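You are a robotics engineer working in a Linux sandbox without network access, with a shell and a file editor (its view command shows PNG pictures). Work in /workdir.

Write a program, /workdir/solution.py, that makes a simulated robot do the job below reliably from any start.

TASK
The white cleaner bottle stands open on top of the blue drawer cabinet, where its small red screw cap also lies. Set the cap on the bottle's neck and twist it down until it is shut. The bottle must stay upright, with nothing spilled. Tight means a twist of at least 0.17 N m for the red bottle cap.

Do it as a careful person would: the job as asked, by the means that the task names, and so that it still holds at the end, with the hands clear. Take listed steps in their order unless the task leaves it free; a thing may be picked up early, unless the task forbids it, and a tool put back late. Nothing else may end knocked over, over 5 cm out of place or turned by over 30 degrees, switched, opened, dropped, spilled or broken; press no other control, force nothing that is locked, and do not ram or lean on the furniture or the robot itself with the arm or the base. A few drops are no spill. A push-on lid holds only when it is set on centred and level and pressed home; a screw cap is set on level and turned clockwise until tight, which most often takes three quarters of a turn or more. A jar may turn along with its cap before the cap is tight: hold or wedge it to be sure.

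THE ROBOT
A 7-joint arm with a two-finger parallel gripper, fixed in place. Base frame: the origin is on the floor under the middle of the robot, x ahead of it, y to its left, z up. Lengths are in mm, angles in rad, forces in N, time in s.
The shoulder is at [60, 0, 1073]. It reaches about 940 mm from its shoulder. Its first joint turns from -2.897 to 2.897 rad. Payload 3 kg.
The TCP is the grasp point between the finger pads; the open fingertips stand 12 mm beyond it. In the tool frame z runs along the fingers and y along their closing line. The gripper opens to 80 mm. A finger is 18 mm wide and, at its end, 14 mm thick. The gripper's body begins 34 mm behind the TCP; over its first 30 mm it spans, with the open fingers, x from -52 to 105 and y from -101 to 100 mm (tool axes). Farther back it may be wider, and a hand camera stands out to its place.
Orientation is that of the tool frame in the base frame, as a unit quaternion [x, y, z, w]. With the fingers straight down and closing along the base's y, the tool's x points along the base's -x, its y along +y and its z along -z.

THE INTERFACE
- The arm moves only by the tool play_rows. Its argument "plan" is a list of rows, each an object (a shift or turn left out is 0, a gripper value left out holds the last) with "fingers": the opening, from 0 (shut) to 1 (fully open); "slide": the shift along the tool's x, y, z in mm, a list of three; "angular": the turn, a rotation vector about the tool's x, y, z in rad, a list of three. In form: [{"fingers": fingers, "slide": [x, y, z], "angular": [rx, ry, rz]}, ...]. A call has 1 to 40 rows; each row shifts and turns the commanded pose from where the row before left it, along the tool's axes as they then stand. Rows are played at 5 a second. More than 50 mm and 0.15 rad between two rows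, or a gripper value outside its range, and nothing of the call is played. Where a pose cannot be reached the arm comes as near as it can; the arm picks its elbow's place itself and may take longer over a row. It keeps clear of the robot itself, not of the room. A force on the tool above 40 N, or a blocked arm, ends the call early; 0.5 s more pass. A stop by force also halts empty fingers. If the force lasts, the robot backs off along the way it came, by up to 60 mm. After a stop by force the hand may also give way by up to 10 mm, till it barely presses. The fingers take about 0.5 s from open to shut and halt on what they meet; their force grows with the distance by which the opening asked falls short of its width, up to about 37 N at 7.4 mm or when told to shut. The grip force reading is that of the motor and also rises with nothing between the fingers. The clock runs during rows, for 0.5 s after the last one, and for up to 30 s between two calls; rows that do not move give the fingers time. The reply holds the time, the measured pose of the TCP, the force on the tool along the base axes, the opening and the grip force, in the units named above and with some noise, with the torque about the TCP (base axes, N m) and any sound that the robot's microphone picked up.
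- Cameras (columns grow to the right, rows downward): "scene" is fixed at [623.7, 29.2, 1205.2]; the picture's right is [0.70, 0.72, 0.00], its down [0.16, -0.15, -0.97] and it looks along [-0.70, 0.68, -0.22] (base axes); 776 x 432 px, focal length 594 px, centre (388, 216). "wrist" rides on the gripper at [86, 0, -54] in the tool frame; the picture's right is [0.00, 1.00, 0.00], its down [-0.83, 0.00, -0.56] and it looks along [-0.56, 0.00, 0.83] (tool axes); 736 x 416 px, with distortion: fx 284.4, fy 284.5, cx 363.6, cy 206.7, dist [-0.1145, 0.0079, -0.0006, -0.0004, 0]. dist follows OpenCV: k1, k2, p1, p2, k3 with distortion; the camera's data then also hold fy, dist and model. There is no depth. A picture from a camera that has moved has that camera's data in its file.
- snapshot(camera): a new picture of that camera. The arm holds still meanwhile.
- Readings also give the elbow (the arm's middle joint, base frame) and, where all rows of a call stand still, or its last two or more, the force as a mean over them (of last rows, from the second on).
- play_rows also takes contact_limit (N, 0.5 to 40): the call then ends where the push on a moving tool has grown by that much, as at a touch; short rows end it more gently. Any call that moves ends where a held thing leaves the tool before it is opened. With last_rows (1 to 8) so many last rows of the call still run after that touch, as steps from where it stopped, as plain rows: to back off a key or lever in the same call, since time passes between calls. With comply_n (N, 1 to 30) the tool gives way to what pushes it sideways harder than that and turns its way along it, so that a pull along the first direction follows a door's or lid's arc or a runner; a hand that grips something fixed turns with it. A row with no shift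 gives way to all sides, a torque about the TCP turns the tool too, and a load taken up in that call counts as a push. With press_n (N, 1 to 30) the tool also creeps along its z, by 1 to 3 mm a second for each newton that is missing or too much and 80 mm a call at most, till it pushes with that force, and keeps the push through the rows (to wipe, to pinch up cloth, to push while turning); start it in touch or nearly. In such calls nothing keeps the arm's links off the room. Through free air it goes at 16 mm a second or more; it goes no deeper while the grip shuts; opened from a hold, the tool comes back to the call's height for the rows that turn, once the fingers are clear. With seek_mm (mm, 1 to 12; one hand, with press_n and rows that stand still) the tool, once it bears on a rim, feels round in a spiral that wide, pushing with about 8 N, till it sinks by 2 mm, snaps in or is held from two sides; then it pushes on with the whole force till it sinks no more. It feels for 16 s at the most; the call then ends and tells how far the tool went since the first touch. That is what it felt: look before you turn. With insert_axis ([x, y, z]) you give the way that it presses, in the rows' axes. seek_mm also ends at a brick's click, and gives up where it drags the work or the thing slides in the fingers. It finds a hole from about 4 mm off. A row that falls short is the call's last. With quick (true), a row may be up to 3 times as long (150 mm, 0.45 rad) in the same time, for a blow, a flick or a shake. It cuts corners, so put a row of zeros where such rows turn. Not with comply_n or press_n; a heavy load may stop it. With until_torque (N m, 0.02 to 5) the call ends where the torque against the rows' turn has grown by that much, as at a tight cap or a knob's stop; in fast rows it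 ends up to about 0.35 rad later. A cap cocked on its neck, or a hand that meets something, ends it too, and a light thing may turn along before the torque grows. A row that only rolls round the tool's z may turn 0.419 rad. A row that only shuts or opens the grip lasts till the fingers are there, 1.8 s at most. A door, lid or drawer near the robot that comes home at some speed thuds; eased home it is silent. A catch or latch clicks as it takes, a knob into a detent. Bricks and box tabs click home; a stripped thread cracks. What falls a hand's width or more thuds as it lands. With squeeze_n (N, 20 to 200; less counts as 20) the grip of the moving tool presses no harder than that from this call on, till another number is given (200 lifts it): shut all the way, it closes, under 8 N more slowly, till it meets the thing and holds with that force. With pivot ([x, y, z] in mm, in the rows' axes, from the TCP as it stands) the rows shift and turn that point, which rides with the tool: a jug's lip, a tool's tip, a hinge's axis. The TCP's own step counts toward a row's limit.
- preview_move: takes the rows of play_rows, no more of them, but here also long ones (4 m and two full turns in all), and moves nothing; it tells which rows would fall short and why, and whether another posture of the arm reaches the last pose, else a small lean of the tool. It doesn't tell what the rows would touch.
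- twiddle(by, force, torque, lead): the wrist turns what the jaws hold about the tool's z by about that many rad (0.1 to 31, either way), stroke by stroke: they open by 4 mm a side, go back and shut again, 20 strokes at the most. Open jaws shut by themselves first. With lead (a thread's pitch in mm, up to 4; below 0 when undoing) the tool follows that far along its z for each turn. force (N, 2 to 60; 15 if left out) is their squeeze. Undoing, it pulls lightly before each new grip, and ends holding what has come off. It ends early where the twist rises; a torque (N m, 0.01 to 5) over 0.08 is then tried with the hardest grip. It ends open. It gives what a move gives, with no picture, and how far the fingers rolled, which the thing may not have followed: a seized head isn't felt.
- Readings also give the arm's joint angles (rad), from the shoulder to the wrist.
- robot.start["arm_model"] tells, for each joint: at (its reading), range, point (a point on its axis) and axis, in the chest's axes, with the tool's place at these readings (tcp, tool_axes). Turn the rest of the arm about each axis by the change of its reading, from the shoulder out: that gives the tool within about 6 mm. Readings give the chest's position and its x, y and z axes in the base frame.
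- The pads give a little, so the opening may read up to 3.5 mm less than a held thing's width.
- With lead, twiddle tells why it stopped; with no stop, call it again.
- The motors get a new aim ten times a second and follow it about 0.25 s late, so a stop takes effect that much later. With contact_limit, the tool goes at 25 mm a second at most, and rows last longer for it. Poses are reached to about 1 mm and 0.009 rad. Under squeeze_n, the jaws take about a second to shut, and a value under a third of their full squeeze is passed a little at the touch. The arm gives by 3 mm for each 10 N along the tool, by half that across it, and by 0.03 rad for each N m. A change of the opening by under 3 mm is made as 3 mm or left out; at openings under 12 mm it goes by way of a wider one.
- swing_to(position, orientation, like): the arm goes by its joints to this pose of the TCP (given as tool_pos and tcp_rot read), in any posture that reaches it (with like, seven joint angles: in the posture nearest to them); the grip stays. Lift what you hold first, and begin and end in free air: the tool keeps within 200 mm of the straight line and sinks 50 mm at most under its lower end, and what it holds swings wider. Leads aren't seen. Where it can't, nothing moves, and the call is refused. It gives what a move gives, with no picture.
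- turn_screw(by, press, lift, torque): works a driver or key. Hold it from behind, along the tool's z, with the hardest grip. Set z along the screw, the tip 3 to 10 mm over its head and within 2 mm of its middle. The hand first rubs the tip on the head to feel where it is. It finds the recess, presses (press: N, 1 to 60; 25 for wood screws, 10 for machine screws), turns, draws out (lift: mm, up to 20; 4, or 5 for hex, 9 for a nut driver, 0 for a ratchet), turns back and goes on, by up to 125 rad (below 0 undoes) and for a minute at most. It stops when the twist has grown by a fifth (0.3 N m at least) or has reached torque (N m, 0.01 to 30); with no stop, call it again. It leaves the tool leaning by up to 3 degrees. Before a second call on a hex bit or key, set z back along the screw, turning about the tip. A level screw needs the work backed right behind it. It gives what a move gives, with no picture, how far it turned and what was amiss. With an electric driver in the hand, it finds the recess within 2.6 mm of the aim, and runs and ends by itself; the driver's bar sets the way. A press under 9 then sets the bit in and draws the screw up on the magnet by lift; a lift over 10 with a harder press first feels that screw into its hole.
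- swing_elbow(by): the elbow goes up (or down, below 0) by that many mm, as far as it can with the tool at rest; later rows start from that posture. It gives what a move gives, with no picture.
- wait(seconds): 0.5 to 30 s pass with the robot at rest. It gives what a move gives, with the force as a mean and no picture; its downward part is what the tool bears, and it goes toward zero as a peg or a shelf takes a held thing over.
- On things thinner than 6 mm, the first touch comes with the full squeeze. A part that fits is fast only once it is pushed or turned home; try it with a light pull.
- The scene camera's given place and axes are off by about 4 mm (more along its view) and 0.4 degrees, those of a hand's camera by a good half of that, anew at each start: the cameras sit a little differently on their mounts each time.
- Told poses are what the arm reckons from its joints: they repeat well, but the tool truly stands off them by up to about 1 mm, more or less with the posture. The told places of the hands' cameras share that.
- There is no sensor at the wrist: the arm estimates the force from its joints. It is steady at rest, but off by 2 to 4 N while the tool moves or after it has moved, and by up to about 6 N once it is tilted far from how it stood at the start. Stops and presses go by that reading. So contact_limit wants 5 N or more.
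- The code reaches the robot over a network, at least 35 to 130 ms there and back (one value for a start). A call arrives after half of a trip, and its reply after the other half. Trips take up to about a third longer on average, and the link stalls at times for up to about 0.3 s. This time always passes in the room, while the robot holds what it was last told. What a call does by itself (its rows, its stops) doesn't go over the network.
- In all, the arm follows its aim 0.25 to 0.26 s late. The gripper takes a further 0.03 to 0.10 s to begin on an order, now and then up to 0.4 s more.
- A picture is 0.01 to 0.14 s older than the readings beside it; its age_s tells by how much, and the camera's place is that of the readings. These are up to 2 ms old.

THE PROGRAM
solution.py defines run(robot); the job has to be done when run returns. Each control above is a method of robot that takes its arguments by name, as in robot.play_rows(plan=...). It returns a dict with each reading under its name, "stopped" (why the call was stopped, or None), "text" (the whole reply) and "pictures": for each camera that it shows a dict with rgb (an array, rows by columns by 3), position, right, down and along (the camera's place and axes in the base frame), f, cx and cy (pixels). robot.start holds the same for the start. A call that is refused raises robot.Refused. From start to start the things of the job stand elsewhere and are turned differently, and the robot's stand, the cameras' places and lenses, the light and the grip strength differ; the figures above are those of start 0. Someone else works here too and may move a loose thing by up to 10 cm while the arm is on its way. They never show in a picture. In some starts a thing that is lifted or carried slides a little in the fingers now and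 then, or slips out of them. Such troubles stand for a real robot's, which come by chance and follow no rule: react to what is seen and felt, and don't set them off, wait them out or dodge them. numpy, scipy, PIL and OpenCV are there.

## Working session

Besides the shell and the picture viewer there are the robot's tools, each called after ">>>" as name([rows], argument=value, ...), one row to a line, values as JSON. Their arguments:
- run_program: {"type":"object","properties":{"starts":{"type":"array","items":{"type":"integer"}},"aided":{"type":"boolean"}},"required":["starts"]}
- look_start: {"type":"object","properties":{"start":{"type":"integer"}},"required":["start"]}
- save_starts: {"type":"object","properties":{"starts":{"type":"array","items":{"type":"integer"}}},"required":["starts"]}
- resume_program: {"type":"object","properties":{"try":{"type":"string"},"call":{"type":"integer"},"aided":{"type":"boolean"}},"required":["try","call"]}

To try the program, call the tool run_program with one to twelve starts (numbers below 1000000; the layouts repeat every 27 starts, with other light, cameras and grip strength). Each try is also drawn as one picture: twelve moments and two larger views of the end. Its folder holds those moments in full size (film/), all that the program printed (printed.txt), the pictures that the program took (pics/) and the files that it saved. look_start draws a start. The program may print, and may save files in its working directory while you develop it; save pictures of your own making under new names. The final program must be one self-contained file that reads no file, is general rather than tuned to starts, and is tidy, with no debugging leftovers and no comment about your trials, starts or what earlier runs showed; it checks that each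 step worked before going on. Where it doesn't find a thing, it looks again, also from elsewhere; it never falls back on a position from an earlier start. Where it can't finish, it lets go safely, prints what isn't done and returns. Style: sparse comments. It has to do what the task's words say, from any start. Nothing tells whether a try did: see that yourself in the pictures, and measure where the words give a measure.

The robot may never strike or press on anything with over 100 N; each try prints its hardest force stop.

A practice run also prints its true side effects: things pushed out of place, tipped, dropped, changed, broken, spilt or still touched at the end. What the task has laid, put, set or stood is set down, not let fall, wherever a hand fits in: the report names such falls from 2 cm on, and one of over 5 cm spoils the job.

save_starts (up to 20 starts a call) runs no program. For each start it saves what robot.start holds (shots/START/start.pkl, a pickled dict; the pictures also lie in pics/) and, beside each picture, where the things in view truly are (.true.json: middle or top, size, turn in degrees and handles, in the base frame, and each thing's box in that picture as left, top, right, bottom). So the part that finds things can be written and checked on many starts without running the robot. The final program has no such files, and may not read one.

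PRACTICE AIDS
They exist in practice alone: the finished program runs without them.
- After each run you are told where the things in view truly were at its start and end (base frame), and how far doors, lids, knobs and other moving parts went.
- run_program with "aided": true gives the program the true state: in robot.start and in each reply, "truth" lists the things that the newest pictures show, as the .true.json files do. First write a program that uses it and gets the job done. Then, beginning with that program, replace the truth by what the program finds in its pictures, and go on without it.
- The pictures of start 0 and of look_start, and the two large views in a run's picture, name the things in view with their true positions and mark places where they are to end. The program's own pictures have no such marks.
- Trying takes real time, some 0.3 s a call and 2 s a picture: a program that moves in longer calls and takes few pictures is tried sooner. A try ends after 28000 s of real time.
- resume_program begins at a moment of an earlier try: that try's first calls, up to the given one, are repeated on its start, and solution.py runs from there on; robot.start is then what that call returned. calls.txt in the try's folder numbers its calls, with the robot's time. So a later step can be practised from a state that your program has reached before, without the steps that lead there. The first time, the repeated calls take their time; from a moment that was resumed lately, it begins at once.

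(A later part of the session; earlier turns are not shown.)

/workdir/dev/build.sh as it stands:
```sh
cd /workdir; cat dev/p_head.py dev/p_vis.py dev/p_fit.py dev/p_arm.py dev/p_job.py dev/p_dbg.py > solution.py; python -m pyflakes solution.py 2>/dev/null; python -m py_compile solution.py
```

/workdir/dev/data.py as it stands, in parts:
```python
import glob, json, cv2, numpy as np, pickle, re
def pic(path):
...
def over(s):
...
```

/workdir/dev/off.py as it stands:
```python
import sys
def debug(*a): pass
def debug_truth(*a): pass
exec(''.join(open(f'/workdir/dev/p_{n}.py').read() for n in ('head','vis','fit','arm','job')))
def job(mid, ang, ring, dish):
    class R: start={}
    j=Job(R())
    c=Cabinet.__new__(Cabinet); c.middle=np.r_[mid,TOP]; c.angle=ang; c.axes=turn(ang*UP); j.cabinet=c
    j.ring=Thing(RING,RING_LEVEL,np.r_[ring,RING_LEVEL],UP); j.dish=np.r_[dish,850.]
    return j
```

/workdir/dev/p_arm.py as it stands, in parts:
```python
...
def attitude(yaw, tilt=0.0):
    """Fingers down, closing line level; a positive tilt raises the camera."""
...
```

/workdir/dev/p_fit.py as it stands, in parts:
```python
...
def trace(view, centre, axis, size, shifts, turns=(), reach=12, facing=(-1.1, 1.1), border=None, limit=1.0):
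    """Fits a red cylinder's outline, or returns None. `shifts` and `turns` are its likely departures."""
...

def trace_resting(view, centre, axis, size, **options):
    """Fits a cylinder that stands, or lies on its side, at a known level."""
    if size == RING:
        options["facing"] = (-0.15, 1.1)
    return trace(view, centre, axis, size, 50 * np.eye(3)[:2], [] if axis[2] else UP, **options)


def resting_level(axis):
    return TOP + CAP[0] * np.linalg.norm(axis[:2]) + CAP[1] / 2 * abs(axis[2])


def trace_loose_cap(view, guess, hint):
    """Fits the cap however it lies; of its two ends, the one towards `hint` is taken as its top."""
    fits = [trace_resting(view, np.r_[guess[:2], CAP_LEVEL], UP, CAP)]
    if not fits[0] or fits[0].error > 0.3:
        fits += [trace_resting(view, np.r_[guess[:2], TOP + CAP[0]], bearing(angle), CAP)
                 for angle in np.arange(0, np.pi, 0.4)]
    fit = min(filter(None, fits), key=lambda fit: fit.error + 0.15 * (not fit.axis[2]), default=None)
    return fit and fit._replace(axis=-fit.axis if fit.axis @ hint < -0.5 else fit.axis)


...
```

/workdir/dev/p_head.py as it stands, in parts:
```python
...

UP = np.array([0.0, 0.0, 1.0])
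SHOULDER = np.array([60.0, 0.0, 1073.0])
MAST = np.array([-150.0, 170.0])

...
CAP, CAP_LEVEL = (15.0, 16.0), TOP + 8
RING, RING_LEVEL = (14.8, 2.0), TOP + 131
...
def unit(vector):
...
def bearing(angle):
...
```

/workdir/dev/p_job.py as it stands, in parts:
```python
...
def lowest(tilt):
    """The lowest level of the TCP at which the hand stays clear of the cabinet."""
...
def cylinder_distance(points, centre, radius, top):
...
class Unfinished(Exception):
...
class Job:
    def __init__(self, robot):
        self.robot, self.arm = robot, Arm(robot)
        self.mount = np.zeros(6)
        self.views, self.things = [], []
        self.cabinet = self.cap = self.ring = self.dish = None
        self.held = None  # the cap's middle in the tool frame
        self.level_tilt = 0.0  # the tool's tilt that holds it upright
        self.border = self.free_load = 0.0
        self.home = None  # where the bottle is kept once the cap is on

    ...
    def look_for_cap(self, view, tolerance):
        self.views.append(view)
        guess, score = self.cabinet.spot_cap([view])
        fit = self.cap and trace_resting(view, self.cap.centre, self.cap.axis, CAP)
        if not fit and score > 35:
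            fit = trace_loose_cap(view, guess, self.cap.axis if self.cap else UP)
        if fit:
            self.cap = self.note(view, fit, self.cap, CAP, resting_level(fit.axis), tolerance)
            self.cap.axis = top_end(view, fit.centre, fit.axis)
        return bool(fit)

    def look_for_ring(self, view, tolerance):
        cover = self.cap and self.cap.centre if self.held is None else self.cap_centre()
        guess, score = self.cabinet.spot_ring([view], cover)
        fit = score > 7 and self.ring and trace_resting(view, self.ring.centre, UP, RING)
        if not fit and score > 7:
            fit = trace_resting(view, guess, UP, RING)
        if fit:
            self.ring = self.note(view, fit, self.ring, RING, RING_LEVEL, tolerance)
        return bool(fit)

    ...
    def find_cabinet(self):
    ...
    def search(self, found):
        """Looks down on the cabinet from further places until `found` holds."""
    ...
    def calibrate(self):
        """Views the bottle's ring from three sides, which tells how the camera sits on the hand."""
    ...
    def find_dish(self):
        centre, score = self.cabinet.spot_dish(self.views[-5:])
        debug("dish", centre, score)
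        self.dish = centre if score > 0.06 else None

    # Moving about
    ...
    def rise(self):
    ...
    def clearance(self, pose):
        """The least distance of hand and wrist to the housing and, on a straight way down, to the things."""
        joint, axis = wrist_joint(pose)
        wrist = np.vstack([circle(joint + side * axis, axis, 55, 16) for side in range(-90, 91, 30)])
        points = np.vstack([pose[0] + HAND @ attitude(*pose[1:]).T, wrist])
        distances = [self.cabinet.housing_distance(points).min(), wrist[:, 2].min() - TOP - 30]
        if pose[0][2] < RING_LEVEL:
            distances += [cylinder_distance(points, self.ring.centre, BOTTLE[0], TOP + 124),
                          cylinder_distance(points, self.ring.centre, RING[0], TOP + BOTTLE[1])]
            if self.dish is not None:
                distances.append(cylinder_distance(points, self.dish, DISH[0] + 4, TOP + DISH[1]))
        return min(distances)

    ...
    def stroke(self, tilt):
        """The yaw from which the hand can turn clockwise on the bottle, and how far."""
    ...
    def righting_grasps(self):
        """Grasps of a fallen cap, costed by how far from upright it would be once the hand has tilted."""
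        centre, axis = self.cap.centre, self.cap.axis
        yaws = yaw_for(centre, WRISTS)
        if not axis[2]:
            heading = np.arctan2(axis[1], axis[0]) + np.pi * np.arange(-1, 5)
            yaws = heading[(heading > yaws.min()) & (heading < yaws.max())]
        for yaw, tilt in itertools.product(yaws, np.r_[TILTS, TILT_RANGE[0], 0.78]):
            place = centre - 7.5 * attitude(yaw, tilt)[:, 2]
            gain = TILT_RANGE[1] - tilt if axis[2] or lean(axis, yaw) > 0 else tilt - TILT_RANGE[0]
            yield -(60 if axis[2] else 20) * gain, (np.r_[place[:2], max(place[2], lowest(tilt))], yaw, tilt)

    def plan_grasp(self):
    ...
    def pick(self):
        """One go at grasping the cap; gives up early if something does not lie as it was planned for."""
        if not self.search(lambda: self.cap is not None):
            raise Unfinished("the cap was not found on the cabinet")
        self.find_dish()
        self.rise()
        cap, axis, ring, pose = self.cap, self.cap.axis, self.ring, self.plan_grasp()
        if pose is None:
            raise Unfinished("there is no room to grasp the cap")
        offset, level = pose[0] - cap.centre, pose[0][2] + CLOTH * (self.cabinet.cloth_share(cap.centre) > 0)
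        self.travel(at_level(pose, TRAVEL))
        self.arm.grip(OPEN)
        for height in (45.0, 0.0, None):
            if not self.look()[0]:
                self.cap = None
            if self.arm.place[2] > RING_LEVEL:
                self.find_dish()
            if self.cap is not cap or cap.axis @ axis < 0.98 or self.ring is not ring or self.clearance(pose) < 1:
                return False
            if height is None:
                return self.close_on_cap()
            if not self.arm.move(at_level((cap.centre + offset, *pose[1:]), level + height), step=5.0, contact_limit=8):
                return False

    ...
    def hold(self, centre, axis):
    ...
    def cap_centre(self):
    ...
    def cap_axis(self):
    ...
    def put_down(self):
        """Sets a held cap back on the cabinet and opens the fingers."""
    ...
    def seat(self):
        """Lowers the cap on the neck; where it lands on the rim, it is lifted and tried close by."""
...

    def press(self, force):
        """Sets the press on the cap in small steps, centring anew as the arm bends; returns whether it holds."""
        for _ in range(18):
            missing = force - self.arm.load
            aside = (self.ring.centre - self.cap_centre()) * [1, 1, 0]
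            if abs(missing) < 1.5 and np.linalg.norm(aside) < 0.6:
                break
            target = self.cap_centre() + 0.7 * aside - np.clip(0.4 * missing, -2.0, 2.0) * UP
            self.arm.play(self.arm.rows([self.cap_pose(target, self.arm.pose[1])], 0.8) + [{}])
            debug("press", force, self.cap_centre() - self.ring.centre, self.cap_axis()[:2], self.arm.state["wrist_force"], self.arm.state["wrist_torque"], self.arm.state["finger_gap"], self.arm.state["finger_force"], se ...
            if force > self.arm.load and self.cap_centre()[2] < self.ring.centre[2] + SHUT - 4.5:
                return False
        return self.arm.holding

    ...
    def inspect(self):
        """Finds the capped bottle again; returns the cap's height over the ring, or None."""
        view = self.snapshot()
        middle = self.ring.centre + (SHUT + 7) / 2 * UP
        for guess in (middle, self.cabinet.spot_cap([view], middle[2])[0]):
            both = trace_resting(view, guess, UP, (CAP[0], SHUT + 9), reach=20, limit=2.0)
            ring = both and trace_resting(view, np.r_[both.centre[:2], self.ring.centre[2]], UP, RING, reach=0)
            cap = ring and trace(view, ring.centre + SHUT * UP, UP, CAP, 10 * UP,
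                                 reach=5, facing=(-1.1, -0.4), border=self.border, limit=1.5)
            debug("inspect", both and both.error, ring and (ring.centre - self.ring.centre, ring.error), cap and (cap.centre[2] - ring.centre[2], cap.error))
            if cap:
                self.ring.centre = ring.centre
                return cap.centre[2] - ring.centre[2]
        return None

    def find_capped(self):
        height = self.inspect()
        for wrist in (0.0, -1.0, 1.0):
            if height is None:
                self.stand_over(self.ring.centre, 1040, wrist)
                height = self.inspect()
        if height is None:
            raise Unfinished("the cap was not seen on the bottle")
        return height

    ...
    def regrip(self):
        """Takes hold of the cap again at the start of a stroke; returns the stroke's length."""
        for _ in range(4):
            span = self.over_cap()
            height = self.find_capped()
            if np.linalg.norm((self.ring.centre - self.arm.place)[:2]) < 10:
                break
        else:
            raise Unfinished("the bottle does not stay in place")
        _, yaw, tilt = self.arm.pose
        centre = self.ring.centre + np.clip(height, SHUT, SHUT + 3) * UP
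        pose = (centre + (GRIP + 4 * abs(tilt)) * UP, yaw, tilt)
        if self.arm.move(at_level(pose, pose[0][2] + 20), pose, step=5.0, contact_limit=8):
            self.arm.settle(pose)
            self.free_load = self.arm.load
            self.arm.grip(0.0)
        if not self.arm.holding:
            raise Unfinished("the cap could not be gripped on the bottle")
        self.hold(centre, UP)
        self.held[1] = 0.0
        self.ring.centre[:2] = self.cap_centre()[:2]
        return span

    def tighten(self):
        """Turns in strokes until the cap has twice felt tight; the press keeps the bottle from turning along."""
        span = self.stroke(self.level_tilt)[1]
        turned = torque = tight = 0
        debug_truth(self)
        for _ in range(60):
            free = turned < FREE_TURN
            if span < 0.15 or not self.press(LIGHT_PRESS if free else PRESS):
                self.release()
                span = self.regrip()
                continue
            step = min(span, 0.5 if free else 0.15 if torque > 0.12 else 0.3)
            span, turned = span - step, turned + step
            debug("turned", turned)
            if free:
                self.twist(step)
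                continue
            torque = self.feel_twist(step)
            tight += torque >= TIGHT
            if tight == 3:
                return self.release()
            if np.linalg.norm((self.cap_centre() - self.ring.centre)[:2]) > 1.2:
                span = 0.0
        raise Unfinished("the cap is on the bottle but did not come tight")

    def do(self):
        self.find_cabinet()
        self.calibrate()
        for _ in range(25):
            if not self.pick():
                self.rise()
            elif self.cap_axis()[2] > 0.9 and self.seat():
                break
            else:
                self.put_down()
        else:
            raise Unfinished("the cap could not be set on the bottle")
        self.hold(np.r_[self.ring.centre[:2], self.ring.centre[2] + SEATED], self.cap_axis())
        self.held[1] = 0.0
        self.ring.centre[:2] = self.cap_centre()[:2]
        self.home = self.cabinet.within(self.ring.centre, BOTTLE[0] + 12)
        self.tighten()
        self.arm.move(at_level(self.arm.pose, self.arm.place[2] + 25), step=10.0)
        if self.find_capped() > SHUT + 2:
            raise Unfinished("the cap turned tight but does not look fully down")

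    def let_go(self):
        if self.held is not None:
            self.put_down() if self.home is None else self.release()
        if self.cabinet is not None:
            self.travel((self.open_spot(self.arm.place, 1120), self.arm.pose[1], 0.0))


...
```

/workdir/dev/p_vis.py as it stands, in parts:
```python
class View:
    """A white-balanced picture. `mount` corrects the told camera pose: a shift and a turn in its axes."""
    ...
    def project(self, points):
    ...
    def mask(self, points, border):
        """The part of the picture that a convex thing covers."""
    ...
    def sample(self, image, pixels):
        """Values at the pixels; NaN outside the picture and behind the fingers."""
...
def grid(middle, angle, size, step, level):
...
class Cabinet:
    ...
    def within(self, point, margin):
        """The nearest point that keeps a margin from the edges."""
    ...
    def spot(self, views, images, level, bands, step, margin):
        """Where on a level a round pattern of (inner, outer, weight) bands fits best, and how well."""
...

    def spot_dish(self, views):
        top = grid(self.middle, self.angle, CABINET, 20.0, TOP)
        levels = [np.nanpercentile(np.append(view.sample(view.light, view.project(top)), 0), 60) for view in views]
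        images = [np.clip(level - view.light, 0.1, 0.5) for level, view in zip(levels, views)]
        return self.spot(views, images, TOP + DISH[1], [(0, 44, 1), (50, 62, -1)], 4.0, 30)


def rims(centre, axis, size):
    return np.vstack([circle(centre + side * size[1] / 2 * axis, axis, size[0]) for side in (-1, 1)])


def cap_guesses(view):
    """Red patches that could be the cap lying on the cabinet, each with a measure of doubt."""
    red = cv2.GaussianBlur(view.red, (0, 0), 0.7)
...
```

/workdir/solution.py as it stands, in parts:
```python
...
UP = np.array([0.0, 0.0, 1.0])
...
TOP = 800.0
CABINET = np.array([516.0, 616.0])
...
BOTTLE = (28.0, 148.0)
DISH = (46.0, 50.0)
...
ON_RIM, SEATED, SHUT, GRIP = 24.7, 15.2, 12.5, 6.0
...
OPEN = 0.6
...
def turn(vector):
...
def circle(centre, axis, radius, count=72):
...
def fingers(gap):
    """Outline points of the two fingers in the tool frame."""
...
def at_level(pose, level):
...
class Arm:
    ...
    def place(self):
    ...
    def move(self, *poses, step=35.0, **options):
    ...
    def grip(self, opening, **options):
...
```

```bash
cd /workdir && cp dev/p_job.py dev/p_job_v3.py && python - <<'EOF'
def sub(path, old, new):
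    s=open(path).read(); assert s.count(old)==1,(path,old,s.count(old)); open(path,'w').write(s.replace(old,new))
V='dev/p_vis.py'; J='dev/p_job.py'
s=open(V).read()
old=s[s.index("    def spot_dish(self, views):"):s.index("def rims(")]
sub(V,old,'''    def spot_dish(self, views):
        """Seeks a dark disc on the top, then again round that place, as its rim may stand over the edge."""
        area = grid(self.middle, self.angle, CABINET - 10, 20.0, TOP).reshape(-1, 3)
        levels = [np.nanpercentile(np.append(view.sample(view.light, view.project(area)), 0), 60) for view in views]
        shades = [np.clip(level - view.light, 0.1, 0.5) for level, view in zip(levels, views)]
        for _ in range(2):
            images = [np.where(view.mask(area, 0), shade, np.nan) for view, shade in zip(views, shades)]
            centre, score = self.spot(views, images, TOP + DISH[1], [(0, 44, 1), (50, 62, -1)], 4.0, 30)
            area = circle(centre, UP, 115)
        return centre, score


''')
sub(J,'''        centre, score = self.cabinet.spot_dish(self.views[-5:])
        debug("dish", centre, score)
        self.dish = centre if score > 0.06 else None
''','''        """The hand keeps clear both of where the dish stood at first and of where it was seen last."""
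        spots = [self.cabinet.spot_dish(views) for views in (self.views[:6], self.views[-5:])]
        debug("dish", spots)
        self.dishes = [centre for centre, score in spots if score > 0.08]
''')
sub(J,'''        self.views, self.things = [], []
        self.cabinet = self.cap = self.ring = self.dish = None
''','''        self.views, self.things, self.dishes = [], [], []
        self.cabinet = self.cap = self.ring = None
''')
sub(J,'''            if self.dish is not None:
                distances.append(cylinder_distance(points, self.dish, DISH[0] + 4, TOP + DISH[1]))
''','''            distances += [cylinder_distance(points, dish, DISH[0] + 4, TOP + DISH[1]) for dish in self.dishes]
''')
sub(J,'''            yield -(60 if axis[2] else 20) * gain, (np.r_[place[:2], max(place[2], lowest(tilt))], yaw, tilt)
''','''            cost = 4 * tilt - (60 if axis[2] else 20) * gain  # a low camera sees which end is open
            yield cost, (np.r_[place[:2], max(place[2], lowest(tilt))], yaw, tilt)
''')
sub(J,'''        if not self.search(lambda: self.cap is not None):
            raise Unfinished("the cap was not found on the cabinet")
        self.find_dish()
''','''        self.find_dish()
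''')
s=open(J).read()
old=s[s.index("    def do(self):"):s.index("    def let_go(self):")]
sub(J,old,'''    def set_cap(self):
        """Gets the cap on the neck and ends holding it there; returns how far the hand can turn."""
        for _ in range(25):
            if not self.search(lambda: self.cap is not None):
                return self.regrip()  # it may have dropped on the neck
            if not self.pick():
                self.rise()
            elif self.cap_axis()[2] > 0.9 and self.seat():
                self.hold_on_bottle(self.ring.centre + SEATED * UP, self.cap_axis())
                return self.stroke(self.level_tilt)[1]
            else:
                self.put_down()
        raise Unfinished("the cap could not be set on the bottle")

    def do(self):
        self.find_cabinet()
        self.calibrate()
        span = self.set_cap()
        self.home = self.cabinet.within(self.ring.centre, BOTTLE[0] + 12)
        self.tighten(span)
        self.arm.move(at_level(self.arm.pose, self.arm.place[2] + 25), step=10.0)
        if self.find_capped() > SHUT + 2:
            raise Unfinished("the cap turned tight but does not look fully down")

''')
sub(J,'''        self.hold(centre, UP)
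        self.held[1] = 0.0
        self.ring.centre[:2] = self.cap_centre()[:2]
        return span
''','''        self.hold_on_bottle(centre, UP)
        return span
''')
sub(J,'''    def press(self, force):
''','''    def hold_on_bottle(self, centre, axis):
        """Cap and bottle are one now, and centred between the fingers."""
        self.hold(centre, axis)
        self.held[1] = 0.0
        self.ring.centre[:2] = self.cap_centre()[:2]

    def press(self, force):
''')
sub(J,'''    def tighten(self):
        """Turns in strokes until the cap has twice felt tight; the press keeps the bottle from turning along."""
        span = self.stroke(self.level_tilt)[1]
''','''    def tighten(self, span):
        """Turns in strokes until the cap has felt tight three times; the press keeps the bottle from turning along."""
''')
sub(J,'raise Unfinished("the cap was not seen on the bottle")','raise Unfinished("the cap was lost from view")')
EOF
sed -i 's/j.dish=np.r_\[dish,850.\]/j.dishes=[np.r_[dish,850.]]/' dev/off.py
cat > dev/final.py <<'EOF'
import re
s=''.join(open(f'/workdir/dev/p_{n}.py').read() for n in ('head','vis','fit','arm','job'))
s=''.join(l for l in s.splitlines(True) if not re.search(r'\bdebug(_truth)?\(',l))
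open('/workdir/solution.py','w').write(s)
EOF
python dev/final.py; python -m pyflakes solution.py; awk 'length>120{print FILENAME": "FNR": "length}' solution.py; wc solution.py
cat > dev/p_neck.py <<'EOF'

_seat = Job.seat
def _drop(self):
    if hasattr(self, "_dropped"): return _seat(self)
    self._dropped = True
    if not _seat(self): return False
    self.arm.move(at_level(self.arm.pose, self.arm.place[2] + 6), step=2.0)
    self.arm.grip(OPEN)
    debug("DROPPED"); debug_truth(self)
    return False
Job.seat = _drop
EOF
sh dev/build.sh; cat dev/p_neck.py >> solution.py
```

```text
solution.py: 238: 125
solution.py: 246: 122
solution.py: 754: 126
solution.py: 845: 124
 1071  5863 50332 solution.py
python3.13: No module named pyflakes
```

>>> run_program(starts=[3,4], aided=true)

```text
start 3: the program ran to its end; ended at 75 s after 47 calls; force stops 0; side effects: none; picture: runs/031_start3/film.png
truly, at the start (base frame, mm): cleaner bottle middle [135.0, 754.0, 874.0], turned -147.0 degrees; blue wiping cloth middle [292.0, 482.0, 801.0], its own corners [[166.0, 360.0, 801.0], [405.0, 355.0, 802.0], [412.0, 597.0, 801.0], [173.0, 601.0, 801.0]], 100% lying open
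truly, at the end (base frame, mm): cleaner bottle middle [133.0, 756.0, 874.0], turned -147.0 degrees; red bottle cap middle [133.0, 756.0, 946.0], turned 72.0 degrees; steel dish middle [237.0, 770.0, 825.0], turned 0.0 degrees; tub lid middle [-90.0, 750.0, 776.0], turned 0.0 degrees; blue wiping cloth middle [292.0, 482.0, 801.0], its own corners [[166.0, 360.0, 801.0], [405.0, 355.0, 802.0], [412.0, 597.0, 801.0], [173.0, 601.0, 801.0]], 100% lying open; parts tub middle [-90.0, 750.0, 749.0], turned 0.0 degrees
truly, parts that move: print button slides from 0 (shut) to 3 (open) mm: -0 at the start, -0 to -0 on the way, -0 at the end
Not done: there is no room to grasp the cap

start 4: the program ran to its end; ended at 82 s after 50 calls; force stops 0; side effects: none; picture: runs/031_start4/film.png
truly, at the start (base frame, mm): cleaner bottle middle [461.0, 665.0, 874.0], turned 94.0 degrees; sponge middle [-90.0, 630.0, 736.0]; blue wiping cloth middle [292.0, 532.0, 801.0], its own corners [[166.0, 410.0, 801.0], [405.0, 405.0, 802.0], [412.0, 647.0, 801.0], [173.0, 651.0, 801.0]], 100% lying open
truly, at the end (base frame, mm): cleaner bottle middle [461.0, 665.0, 874.0], turned 94.0 degrees; red bottle cap middle [461.0, 665.0, 946.0], turned 90.0 degrees; steel dish middle [451.0, 820.0, 825.0], turned 0.0 degrees; blue wiping cloth middle [292.0, 532.0, 801.0], its own corners [[166.0, 410.0, 801.0], [405.0, 405.0, 802.0], [412.0, 647.0, 801.0], [173.0, 651.0, 801.0]], 100% lying open
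truly, parts that move: top cabinet drawer slides from 0 (shut) to 420 (open) mm: 0 at the start, 0 to 0 on the way, 0 at the end
Not done: there is no room to grasp the cap
```

```bash
cd /workdir && for s in 3 4; do grep -A30 DROPPED runs/031_start$s/debug.txt | cut -c1-220; echo; done
```

```text
DROPPED
TRUE rel 0.000 bottle -147.000 (133.000 756.000 874.000) 0 cap 72.000 (133.000 756.000 946.000) 0
PIC 65.700 ([291.2, 685.5, 1090.3] 3.487 0.002) 0.819 ((cleaner (133.000 756.000 874.000) 0) (red bot (133.000 756.000 946.000) 0) (steel d (237.000 770.000 825.000) 0))
look [0.616, 1.422, -1.053, -0.001, 0.002, -0.002] None [134.37, 754.39, 930.97]
PIC 69.800 ([291.0, 685.5, 1090.7] 5.286 0.002) -0.908 ((cleaner (133.000 756.000 874.000) 0) (red bot (133.000 756.000 946.000) 0) (steel d (237.000 770.000 825.000) 0))
look [0.616, 1.422, -1.053, -0.001, 0.002, -0.002] None [134.37, 754.39, 930.97]
PIC 73.800 ([141.2, 735.7, 1088.9] 3.703 0.004) 0.840 ((cleaner (133.000 756.000 874.000) 0) (red bot (133.000 756.000 946.000) 0) (steel d (237.000 770.000 825.000) 0))
note (15.000 16.000) [181.37, 786.1, 815.0] [-0.64, 0.768, 0.0] 30 -0.750 0.261 None
NEW THING (15.000 16.000) [181.37, 786.1, 815.0] [-0.64, 0.768, 0.0] 0.261 None
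hollow 0.032 [0.64, -0.768, -0.0] 1.000 1.125 0.025
note (14.800 2.000) [132.21, 756.25, 930.97] [0.0, 0.0, 1.0] 40 0.030 0.207 [134.37, 754.39, 930.97]
look [0.616, 1.465, -0.998, -0.001, 0.002, -0.002] [181.29, 786.19, 815.0] [134.34, 754.42, 930.99]
dish (([235.38, 767.46, 850.0] 0.186) ([235.38, 771.46, 850.0] 0.180))

DROPPED
TRUE rel 0.000 bottle 94.000 (461.000 665.000 874.000) 0 cap 90.000 (461.000 665.000 946.000) 0
PIC 62.700 ([286.4, 709.6, 1090.6] 3.506 0.004) 0.894 ((cleaner (461.000 665.000 874.000) 0) (red bot (461.000 665.000 946.000) 0) (steel d (451.000 820.000 825.000) 0))
note (14.800 2.000) [462.62, 665.99, 931.0] [0.0, 0.0, 1.0] 19 -1.161 0.126 [460.66, 666.07, 931.21]
look [1.366, 0.723, 2.205, -0.003, 0.003, -0.002] None [460.66, 666.06, 931.23]
PIC 67.000 ([286.6, 710.1, 1090.9] 5.300 0.000) -0.827 ((cleaner (461.000 665.000 874.000) 0) (red bot (461.000 665.000 946.000) 0) (steel d (451.000 820.000 825.000) 0))
look [1.366, 0.723, 2.205, -0.003, 0.003, -0.002] None [460.66, 666.06, 931.23]
PIC 71.000 ([139.9, 740.2, 1089.6] 3.705 0.004) 0.908 ((cleaner (461.000 665.000 874.000) 0) (red bot (461.000 665.000 946.000) 0) (steel d (451.000 820.000 825.000) 0))
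look [1.366, 0.723, 2.205, -0.003, 0.003, -0.002] None [460.66, 666.06, 931.23]
PIC 75.200 ([140.4, 740.3, 1089.7] 5.510 -0.003) -0.820 ((cleaner (461.000 665.000 874.000) 0) (red bot (461.000 665.000 946.000) 0) (steel d (451.000 820.000 825.000) 0))
look [1.366, 0.723, 2.205, -0.003, 0.003, -0.002] None [460.66, 666.06, 931.23]
PIC 80.000 ([386.8, 668.2, 1090.6] 3.358 -0.002) 0.878 ((cleaner (461.000 665.000 874.000) 0) (red bot (461.000 665.000 946.000) 0) (steel d (451.000 820.000 825.000) 0))
note (15.000 16.000) [541.78, 673.45, 815.0] [1.0, 0.006, 0.0] 21 -0.485 0.112 None
NEW THING (15.000 16.000) [541.78, 673.45, 815.0] [1.0, 0.006, 0.0] 0.112 None
hollow 6.136 [-1.0, -0.006, -0.0] 1.000 0.950 -0.001
look [1.365, 0.721, 2.208, -0.003, 0.003, -0.002] [541.34, 673.5, 815.01] [460.66, 666.06, 931.23]
dish (([450.83, 813.88, 850.0] 0.231) ([446.83, 813.88, 850.0] 0.241))
```

```bash
cd /workdir && python - <<'EOF'
import glob,re,numpy as np
T=[];F=[]
for d in sorted(glob.glob('runs/0[23]*_start*')):
    if int(d[5:8])<22: continue
    try: L=open(d+'/debug.txt').read().split('\n')
    except: continue
    true=None
    for i,l in enumerate(L):
        if l.startswith('PIC'):
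            m=re.search(r'red bot \((.*?)\)',l); true=np.array([float(x) for x in m.group(1).split()]) if m else None
        if l.startswith('note (15') and L[i+1].startswith('NEW'):
            m=re.match(r'note \(.*?\) \[(.*?)\] \[(.*?)\] (\d+) (\S+) (\S+)',l)
            c=np.array([float(x) for x in m.group(1).split(',')])
            ok=true is not None and np.linalg.norm(c-true)<7
            (T if ok else F).append((int(m.group(3)),float(m.group(5)))+(() if ok else (d[5:],None if true is None else round(np.linalg.norm(c-true)))))
print(sorted(T)); print(sorted(F,key=lambda x:x[0]))
EOF
```

```text
[(31, 0.163), (39, 0.103), (42, 0.109), (72, 0.098), (72, 0.108), (72, 0.15), (72, 0.189), (72, 0.207), (72, 0.211), (72, 0.241), (72, 0.289), (72, 0.317), (72, 0.333), (72, 0.341)]
[(21, 0.112, '031_start4', 154), (25, 0.306, '030_start2', 8), (30, 0.842, '030_start2', 26), (30, 0.261, '031_start3', 143), (72, 0.135, '022_start1', None), (72, 0.173, '022_start2', None), (72, 0.265, '022_start24', None), (72, 0.183, '022_start3', None), (72, 0.159, '022_start4', None), (72, 0.13, '022_start5', None), (72, 0.186, '022_start7', None), (72, 0.17, '022_start8', None), (72, 0.138, '023_start10', None), (72, 0.211, '023_start11', None), (72, 0.169, '023_start13', None), (72, 0.189, '023_start14', None), (72, 0.211, '023_start5', None), (72, 0.149, '023_start9', None), (72, 0.188, '024_start10', None), (72, 0.215, '024_start11', None), (72, 0.143, '024_start13', None), (72, 0.17, '024_start14', None), (72, 0.211, '024_start5', None), (72, 0.149, '024_start9', None), (72, 0.113, '026_start11', None), (72, 0.201, '026_start13', None), (72, 0.172, '026_start15', None), (72, 0.195, '026_start16', None), (72, 0.192, '026_start22', None), (72, 0.13, '026_start5', None), (72, 0.142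, '029_start15', None), (72, 0.14, '029_start18', None), (72, 0.134, '029_start19', None), (72, 0.163, '029_start20', None), (72, 0.16, '029_start21', None), (72, 0.187, '029_start23', None), (72, 0.161, '029_start24', None), (72, 0.165, '029_start7', None), (72, 0.24, '030_start0', None), (72, 0.129, '030_start1', None), (72, 0.155, '030_start2', None), (72, 0.189, '030_start25', None), (72, 0.156, '031_start3', None), (72, 0.159, '031_start4', None)]
```

```bash
cd /workdir && cat > dev/t_tilt.py <<'EOF'
import sys,glob,re,numpy as np
sys.path.insert(0,'/workdir/dev')
from off import *
from data import *
def views_of(d):
    V=[]
    for f in sorted(glob.glob(d+'/pics/*_wrist.png')):
        v=View(pic(f),np.zeros(6)); v.f=f; V.append(v)
    out=[]
    for l in open(d+'/debug.txt'):
        if not l.startswith('PIC'): continue
        mm=re.match(r'PIC (\S+) \(\[(.*?)\] (\S+) (\S+)\)',l)
        place=np.array([float(x) for x in mm.group(2).split(',')]); ax=attitude(float(mm.group(3)),float(mm.group(4)))
        cam=place+ax@[86,0,-54]
        v=min(V,key=lambda v:np.linalg.norm(v.told_place-cam)+1000*hasattr(v,'t'))
        v.t=float(mm.group(1)); v.place=place; v.ax=ax
        c=re.search(r'red bot \((.*?)\) (\d+)',l); v.true=c and (np.array([float(x) for x in c.group(1).split()]),int(c.group(2)))
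        for finger in fingers(48): v.hidden|=v.mask(place+finger@ax.T,8)
        out.append(v)
    return out
if __name__=='__main__':
  tiles=[]
  for v in views_of('/workdir/runs/030_start2'):
    if 110<v.t<143:
        g=v.true[0]
        a=[trace_resting(v,np.r_[g[:2],815],bearing(an),CAP) for an in np.arange(0,np.pi,0.4)]
        b=[trace(v,np.r_[g[:2],815],bearing(an),CAP,50*np.eye(3)[:2],[UP,0.5*bearing(an+np.pi/2)]) for an in np.arange(0,np.pi,0.4)]
        for x in (a,b):
            print(v.t,[(len(f.planes),round(f.error,2),np.round(f.centre-g)[:2].tolist(),np.round(f.axis,1).tolist()) for f in sorted(filter(None,x),key=lambda f:f.error-len(f.planes)/72)][:3])
        p=v.project(g).astype(int); im=cv2.imread(v.f); im=cv2.copyMakeBorder(im,100,100,100,100,0)
        tiles.append(cv2.resize(im[p[1]+20:p[1]+180,p[0]+20:p[0]+180],(320,320)))
  cv2.imwrite('/tmp/a.png',np.hstack(tiles))
EOF
python dev/t_tilt.py | sed 's/np.float64//g'
```

```text
112.7 [(31, (0.4), [-7.0, 1.0], [0.7, 0.7, 0.0]), (45, (0.69), [3.0, -1.0], [-0.8, 0.6, 0.0]), (46, (0.78), [-2.0, 3.0], [-0.8, 0.6, 0.0])]
112.7 [(72, (0.29), [1.0, 1.0], [-0.8, 0.5, 0.3]), (72, (0.33), [1.0, 1.0], [0.8, -0.6, -0.3]), (72, (0.35), [1.0, 1.0], [-0.8, 0.6, 0.3])]
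119.1 [(52, (0.82), [-0.0, 1.0], [-0.8, 0.6, 0.0]), (55, (0.92), [-0.0, 1.0], [-0.8, 0.6, 0.0]), (42, (0.9), [-3.0, 0.0], [0.8, 0.7, 0.0])]
119.1 [(72, (0.36), [-0.0, 1.0], [-0.8, 0.6, 0.3]), (72, (0.37), [-0.0, 1.0], [-0.8, 0.6, 0.3]), (57, (0.76), [-2.0, 3.0], [-0.7, 0.6, -0.4])]
125.7 [(50, (0.25), [0.0, 1.0], [-0.8, 0.6, 0.0]), (54, (0.5), [1.0, 1.0], [-0.8, 0.6, 0.0]), (27, (0.16), [-2.0, 7.0], [0.5, 0.9, 0.0])]
125.7 [(72, (0.28), [1.0, 0.0], [-0.8, 0.6, 0.3]), (72, (0.33), [2.0, -0.0], [-0.8, 0.6, 0.2]), (63, (0.58), [1.0, -0.0], [-0.8, 0.6, 0.2])]
132.0 [(29, (0.13), [6.0, 4.0], [0.6, 0.8, 0.0]), (53, (0.51), [-2.0, 1.0], [-0.8, 0.5, 0.0]), (43, (0.59), [-2.0, 0.0], [-0.8, 0.6, 0.0])]
132.0 [(72, (0.31), [-1.0, -0.0], [-0.8, 0.6, -0.3]), (72, (0.31), [-1.0, -0.0], [-0.8, 0.6, -0.2]), (49, (0.8), [-1.0, -0.0], [-0.8, 0.6, -0.1])]
138.8 [(50, (0.67), [-2.0, 2.0], [-0.8, 0.6, 0.0]), (28, (0.43), [6.0, 3.0], [0.7, 0.7, 0.0]), (25, (0.42), [-1.0, -7.0], [0.5, 0.9, 0.0])]
138.8 [(51, (0.46), [-1.0, 1.0], [-0.8, 0.6, -0.1]), (42, (0.84), [2.0, -1.0], [-0.9, 0.4, 0.0]), (25, (0.95), [-1.0, -7.0], [0.4, 0.9, -0.0])]
142.2 [(50, (0.76), [-2.0, 1.0], [-0.8, 0.6, 0.0]), (28, (0.72), [5.0, 1.0], [0.7, 0.7, 0.0]), (24, (0.78), [-1.0, 6.0], [0.4, 0.9, 0.0])]
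142.2 [(49, (0.55), [-1.0, 1.0], [-0.8, 0.6, -0.1]), (36, (0.72), [2.0, -1.0], [-0.9, 0.5, 0.0]), (29, (0.81), [4.0, 1.0], [0.7, 0.7, -0.0])]
```

View /tmp/a.png

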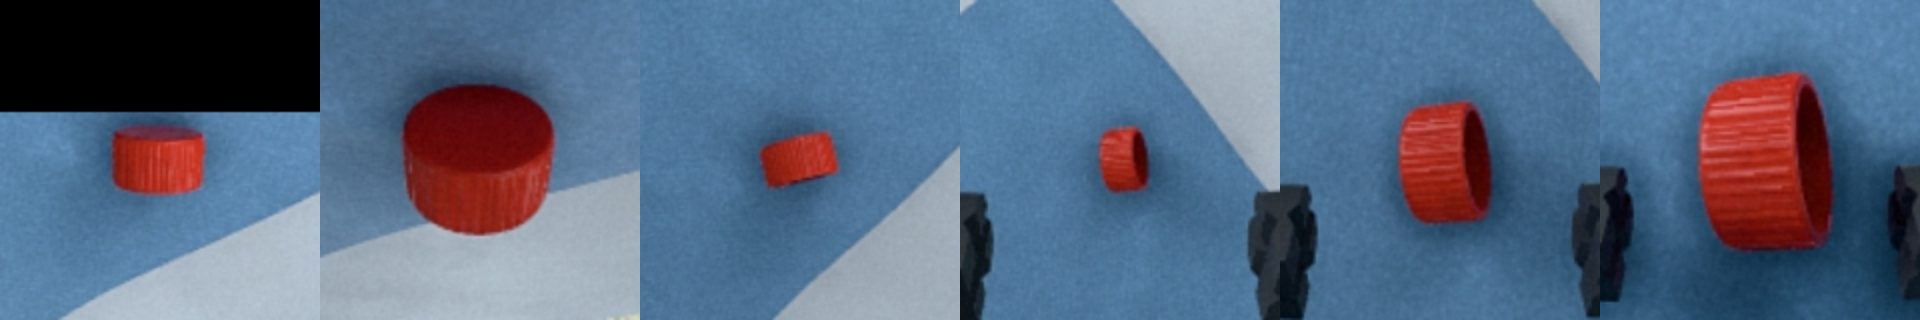

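```bash
cd /workdir && python - <<'EOF'
import glob,re,numpy as np,collections
C=collections.defaultdict(list)
for d in sorted(glob.glob('runs/0[23]*_start*')):
    if int(d[5:8])<22: continue
    try: L=open(d+'/debug.txt').read().split('\n')
    except: continue
    for i,l in enumerate(L):
        if l.startswith('PIC'): z=float(re.match(r'PIC \S+ \(\[(.*?)\]',l).group(1).split(',')[2])
        if l.startswith('note (15'):
            m=re.match(r'note \(.*?\) \[(.*?)\] \[(.*?)\] (\d+) (\S+) (\S+)',l)
            if z<1010: C[0 if z<830 else 1 if z<900 else 2].append((int(m.group(3)),float(m.group(5))))
for k in C: print(k,sorted(x[0] for x in C[k])[:25], sorted(x[1] for x in C[k])[-12:])
EOF
```

```text
2 [25, 30, 46, 49, 50, 50, 50, 52, 52, 53, 53, 54, 55, 56, 59, 65, 67, 68, 68, 69, 69, 70, 70, 70, 70] [0.271, 0.273, 0.276, 0.277, 0.285, 0.285, 0.294, 0.297, 0.306, 0.343, 0.355, 0.719]
1 [28, 30, 72, 72, 72, 72, 72, 72, 72, 72, 72, 72, 72, 72, 72, 72, 72, 72, 72, 72, 72, 72, 72, 72, 72] [0.484, 0.498, 0.512, 0.515, 0.528, 0.531, 0.538, 0.547, 0.55, 0.593, 0.613, 0.842]
0 [23, 56, 65, 67, 68, 69, 69, 70, 70, 70, 71, 71, 71, 71, 72, 72, 72, 72, 72, 72, 72, 72, 72, 72, 72] [0.584, 0.588, 0.601, 0.617, 0.625, 0.629, 0.669, 0.689, 0.699, 0.742, 0.747, 0.748]
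```

```bash
cd /workdir && python - <<'EOF'
def sub(path, old, new):
    s=open(path).read(); assert s.count(old)==1,(path,old,s.count(old)); open(path,'w').write(s.replace(old,new))
F='dev/p_fit.py'; J='dev/p_job.py'
s=open(F).read()
sub(F,s[s.index("def trace_resting("):s.index("def resting_level(")],'''def trace_ring(view, centre, reach=12):
    return trace(view, centre, UP, RING, SIDEWAYS, reach=reach, facing=(-0.15, 1.1))


def trace_cap(view, centre, axis):
    """Fits the cap as it stands, or lies on its side and may lean a little."""
    fit = trace(view, centre, axis, CAP, SIDEWAYS, [] if axis[2] else [UP, 0.3 * np.cross(UP, axis)])
    if not fit or len(fit.planes) < 40 or abs(fit.axis[2] - axis[2]) > 0.45:
        return None
    return fit if axis[2] else fit._replace(axis=unit(fit.axis * [1, 1, 0]))


''')
sub(F,'''    fits = [trace_resting(view, np.r_[guess[:2], CAP_LEVEL], UP, CAP)]
    if not fits[0] or fits[0].error > 0.3:
        fits += [trace_resting(view, np.r_[guess[:2], TOP + CAP[0]], bearing(angle), CAP)
                 for angle in np.arange(0, np.pi, 0.4)]
    fit = min(filter(None, fits), key=lambda fit: fit.error + 0.15 * (not fit.axis[2]), default=None)
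''','''    fits = [trace_cap(view, np.r_[guess[:2], CAP_LEVEL], UP)]
    if not fits[0] or fits[0].error > 0.3 or len(fits[0].planes) < 60:
        fits += [trace_cap(view, np.r_[guess[:2], TOP + CAP[0]], bearing(angle)) for angle in np.arange(0, np.pi, 0.4)]
    fit = min(filter(None, fits), default=None,
              key=lambda fit: fit.error - len(fit.planes) / 72 + 0.15 * (not fit.axis[2]))
''')
sub(J,"trace_resting(view, self.cap.centre, self.cap.axis, CAP)","trace_cap(view, self.cap.centre, self.cap.axis)")
sub(J,"trace_resting(view, self.ring.centre, UP, RING)","trace_ring(view, self.ring.centre)")
sub(J,"trace_resting(view, guess, UP, RING)","trace_ring(view, guess)")
sub(J,"trace_resting(view, guess, UP, (CAP[0], SHUT + 9), reach=20, limit=2.0)","trace(view, guess, UP, (CAP[0], SHUT + 9), SIDEWAYS, reach=20, limit=2.0)")
sub(J,"trace_resting(view, np.r_[both.centre[:2], self.ring.centre[2]], UP, RING, reach=0)","trace_ring(view, np.r_[both.centre[:2], self.ring.centre[2]], reach=0)")
sub('dev/p_head.py',"UP = np.array([0.0, 0.0, 1.0])\n","UP = np.array([0.0, 0.0, 1.0])\nSIDEWAYS = 50 * np.eye(3)[:2]\n")
EOF
cat > dev/t_loose.py <<'EOF'
import sys
sys.path.insert(0,'/workdir/dev')
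from t_tilt import *
from multiprocessing import Pool
def one(d):
    out=[]
    for v in views_of(d):
        if not v.true or np.linalg.norm(v.true[0]-v.place)<9.5 and v.place[2]>830: continue
        g,t=v.true
        if g[2]>820 and g[2]<940 or g[2]>950: continue
        if g[2]>940:
            if v.place[2]<1050: continue
            ray=g-v.told_place; g2=v.told_place+ray*(808-v.told_place[2])/ray[2]
            f=trace_loose_cap(v,g2,UP); out.append('n' if f is None else 'NECK!'); continue
        f=trace_loose_cap(v,g+[1,-1,0],UP)
        if f is None: out.append(f'-{v.place[2]:.0f}')
        else:
            ok=(abs(np.cos(np.radians(t)))>0.7)==bool(f.axis[2]) and np.linalg.norm((f.centre-g)[:2])<8
            out.append(('u' if f.axis[2] else 's') if ok else f'BAD({v.t},{t},{len(f.planes)},{f.error:.2f})')
    return d.split('/')[-1],' '.join(out)
with Pool(2) as p:
    for r in p.imap(one,sorted(glob.glob('/workdir/runs/03[01]_start*')+glob.glob('/workdir/runs/029_start*'))): print(*r)
EOF
python dev/t_loose.py
```

```text
029_start15 u u u u u u u u u u u u u
029_start18 -1025 u u u u u u
029_start19 u u u u u u u
029_start20 u u -1025 u u u u
029_start21 u u u u u u u
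029_start23 u u u u u u -814
029_start24 u u u u u u u u u u -861 -816 -816
029_start7 -1024 u u u -858 -813 -813
030_start0 -1026 u u u u u u u u u u u s s s s s u u u u
030_start1 -1027 u u u u u u -1089 u u u -819 -819 s s BAD(124.2,90,42,0.25) BAD(125.8,90,40,0.34) u u u u
030_start2 u u u u u u u -1090 -1090 u u u u s s s s s -822 s -1090 -1090 s s s s s u u u u u s s s -824 -824 u u u u
030_start25 -1024 u u u u u u -1090 -1090 u u -820 -820 s s s BAD(122.5,90,60,0.53) BAD(123.9,90,59,0.44) u u u u
031_start3 u u u u u -816 -816 n n n
031_start4 u u -1025 u u u u n n n n NECK!
```

```bash
cd /workdir && cat > dev/t_l2.py <<'EOF'
import sys
sys.path.insert(0,'/workdir/dev')
from t_tilt import *
tiles=[]
for d,ts in (('030_start1',(124.2,125.8)),('030_start25',(122.5,)),('031_start4',(80.0,)),('029_start7',None)):
  for v in views_of('/workdir/runs/'+d):
    if (v.t in ts if ts else v.place[2]<860):
        g=v.true[0]
        if g[2]>900: ray=g-v.told_place; g=v.told_place+ray*(808-v.told_place[2])/ray[2]
        a=[trace_cap(v,np.r_[g[:2],808],UP)]+[trace_cap(v,np.r_[g[:2],815],bearing(an)) for an in np.arange(0,np.pi,0.4)]
        print(d,v.t,v.place,[(len(f.planes),round(float(f.error),2),round(float(f.border),2),np.round(f.centre-g)[:2].tolist(),np.round(f.axis,1).tolist()) for f in filter(None,a)])
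        p=v.project(g).astype(int); im=cv2.imread(v.f); im[v.hidden>0]//=2; im=cv2.copyMakeBorder(im,100,100,100,100,0)
        tiles.append(cv2.resize(im[p[1]+20:p[1]+180,p[0]+20:p[0]+180],(260,260)))
cv2.imwrite('/tmp/a.png',np.hstack(tiles))
EOF
python dev/t_l2.py
```

```text
030_start1 124.2 [245.3 553.3 824.5] [(40, 0.41, -0.41, [-8.0, 7.0], [0.9, 0.3, 0.0]), (43, 0.25, -0.37, [-8.0, 7.0], [-0.5, 0.8, -0.0])]
030_start1 125.8 [245.3 553.4 824.7] [(41, 0.35, -0.48, [-8.0, 7.0], [1.0, 0.3, 0.0])]
030_start25 122.5 [286.7 482.1 823.9] [(50, 0.91, 0.28, [-0.0, 8.0], [0.8, -0.6, 0.0]), (45, 0.66, 0.11, [-1.0, 10.0], [0.6, 0.8, -0.0]), (58, 0.57, -0.27, [-0.0, 11.0], [0.2, 1.0, -0.0]), (55, 0.72, 0.18, [-0.0, 8.0], [-0.7, 0.7, -0.0]), (52, 0.84, 0.02, [-0.0, 10.0], [-0.7, 0.7, -0.0])]
031_start4 80.0 [ 386.8  668.2 1090.6] [(40, 0.28, -1.7, [1.0, 4.0], [0.7, 0.7, -0.0]), (40, 0.47, -0.41, [-1.0, 6.0], [0.4, 0.9, -0.0])]
029_start7 37.2 [273.9 667.6 857.8] []
029_start7 40.0 [273.1 667.8 812.9] []
029_start7 41.3 [273.  667.9 813. ] []
```

View /tmp/a.png

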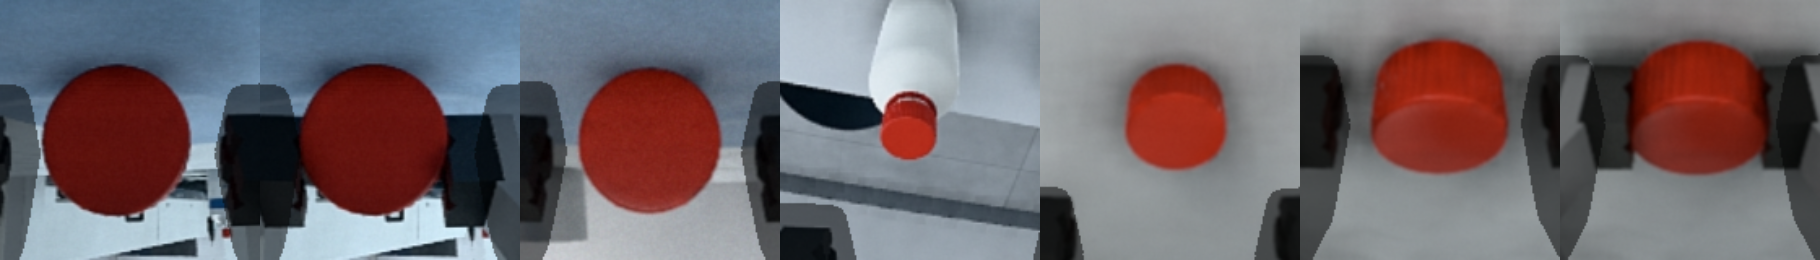

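```bash
cd /workdir && grep -B1 -A2 "^note (15" runs/029_start7/debug.txt | grep "note (15\|look" | tail -8 | cut -c1-200; cat > dev/t_l3.py <<'EOF'
import sys
sys.path.insert(0,'/workdir/dev')
from t_tilt import *
for v in views_of('/workdir/runs/029_start7'):
    if v.place[2]<860:
        g=v.true[0]
        for reach in (12,25):
            f=trace(v,g,UP,CAP,SIDEWAYS,limit=5,reach=reach); print(v.t,reach,f and (f.centre-g,len(f.planes),f.border,f.error))
EOF
python dev/t_l3.py
```

```text
note (15.000 16.000) [271.4, 662.78, 807.99] [0.0, 0.0, 1.0] 72 1.501 0.196 [271.06, 662.68, 807.99]
note (15.000 16.000) [269.09, 666.98, 808.01] [0.0, 0.0, 1.0] 72 0.924 0.159 [272.15, 665.2, 808.01]
note (15.000 16.000) [274.55, 667.23, 806.84] [0.0, 0.0, 1.0] 37 0.661 0.128 [273.15, 667.59, 806.84]
note (15.000 16.000) [273.02, 667.55, 807.08] [0.0, 0.0, 1.0] 72 0.605 0.221 [273.13, 666.98, 807.08]
note (15.000 16.000) [273.05, 668.28, 807.0] [0.0, 0.0, 1.0] 72 0.402 0.340 [273.04, 667.59, 807.0]
look [-0.798, 0.905, -4.759, -0.003, 0.001, 0.001] [272.98, 667.62, 807.33] [25.14, 683.1, 930.97]
note (15.000 16.000) [272.97, 667.52, 807.33] [0.0, 0.0, 1.0] 72 0.413 0.374 [272.98, 667.62, 807.33]
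look [-0.796, 0.931, -4.803, -0.003, 0.001, 0.001] [272.98, 667.66, 807.28] [25.13, 683.1, 931.0]
37.2 12 None
37.2 25 None
40.0 12 None
40.0 25 None
41.3 12 None
41.3 25 None
```

```bash
cd /workdir && cat > dev/t_l3.py <<'EOF'
import sys
sys.path.insert(0,'/workdir/dev')
from t_tilt import *
for v in views_of('/workdir/runs/029_start7'):
    if v.place[2]<860:
      for k in (0,0.5,0.75,1,1.25,1.5,2):
        g=v.true[0]; v.mount=k*np.array([-0.796, 0.931, -4.803, -0.003, 0.001, 0.001])
        f=trace(v,g,UP,CAP,SIDEWAYS,limit=5); print(v.t,v.f[-14:],k,f and (np.round(f.centre-g,1),len(f.planes),round(f.border,2),round(f.error,2)))
EOF
python dev/t_l3.py | sed 's/np.float64//g'
```

```text
37.2 /026_wrist.png 0 None
37.2 /026_wrist.png 0.5 (array([-1.5, -3.9,  0. ]), 62, (0.73), (0.29))
37.2 /026_wrist.png 0.75 (array([-1.3, -3.3,  0. ]), 72, (0.65), (0.26))
37.2 /026_wrist.png 1 (array([-1.1, -2.7,  0. ]), 72, (0.54), (0.3))
37.2 /026_wrist.png 1.25 (array([-0.9, -2.2,  0. ]), 72, (0.4), (0.33))
37.2 /026_wrist.png 1.5 (array([-0.7, -1.6,  0. ]), 72, (0.25), (0.37))
37.2 /026_wrist.png 2 (array([-0.3, -0.5,  0. ]), 72, (-0.09), (0.35))
40.0 /028_wrist.png 0 None
40.0 /028_wrist.png 0.5 (array([-1.6, -4.4,  0. ]), 41, (0.61), (0.29))
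40.0 /028_wrist.png 0.75 (array([-1.2, -2.5,  0. ]), 18, (0.14), (0.12))
40.0 /028_wrist.png 1 (array([-1.1, -3.2,  0. ]), 67, (0.49), (0.35))
40.0 /028_wrist.png 1.25 (array([-0.8, -2.1,  0. ]), 72, (0.31), (0.47))
40.0 /028_wrist.png 1.5 (array([-0.5, -0.9,  0. ]), 72, (0.06), (0.56))
40.0 /028_wrist.png 2 (array([0.1, 1.4, 0. ]), 68, (-0.42), (0.33))
41.3 /030_wrist.png 0 None
41.3 /030_wrist.png 0.5 (array([-1.7, -5.8,  0. ]), 16, (0.36), (0.56))
41.3 /030_wrist.png 0.75 (array([-1.2, -4.5,  0. ]), 32, (0.3), (0.76))
41.3 /030_wrist.png 1 (array([-0.9, -2.7,  0. ]), 70, (0.33), (0.67))
41.3 /030_wrist.png 1.25 (array([-0.6, -1.5,  0. ]), 70, (0.15), (0.78))
41.3 /030_wrist.png 1.5 (array([-0.3, -0.3,  0. ]), 66, (-0.06), (0.58))
41.3 /030_wrist.png 2 (array([0.2, 2. , 0. ]), 53, (-0.46), (0.15))
```

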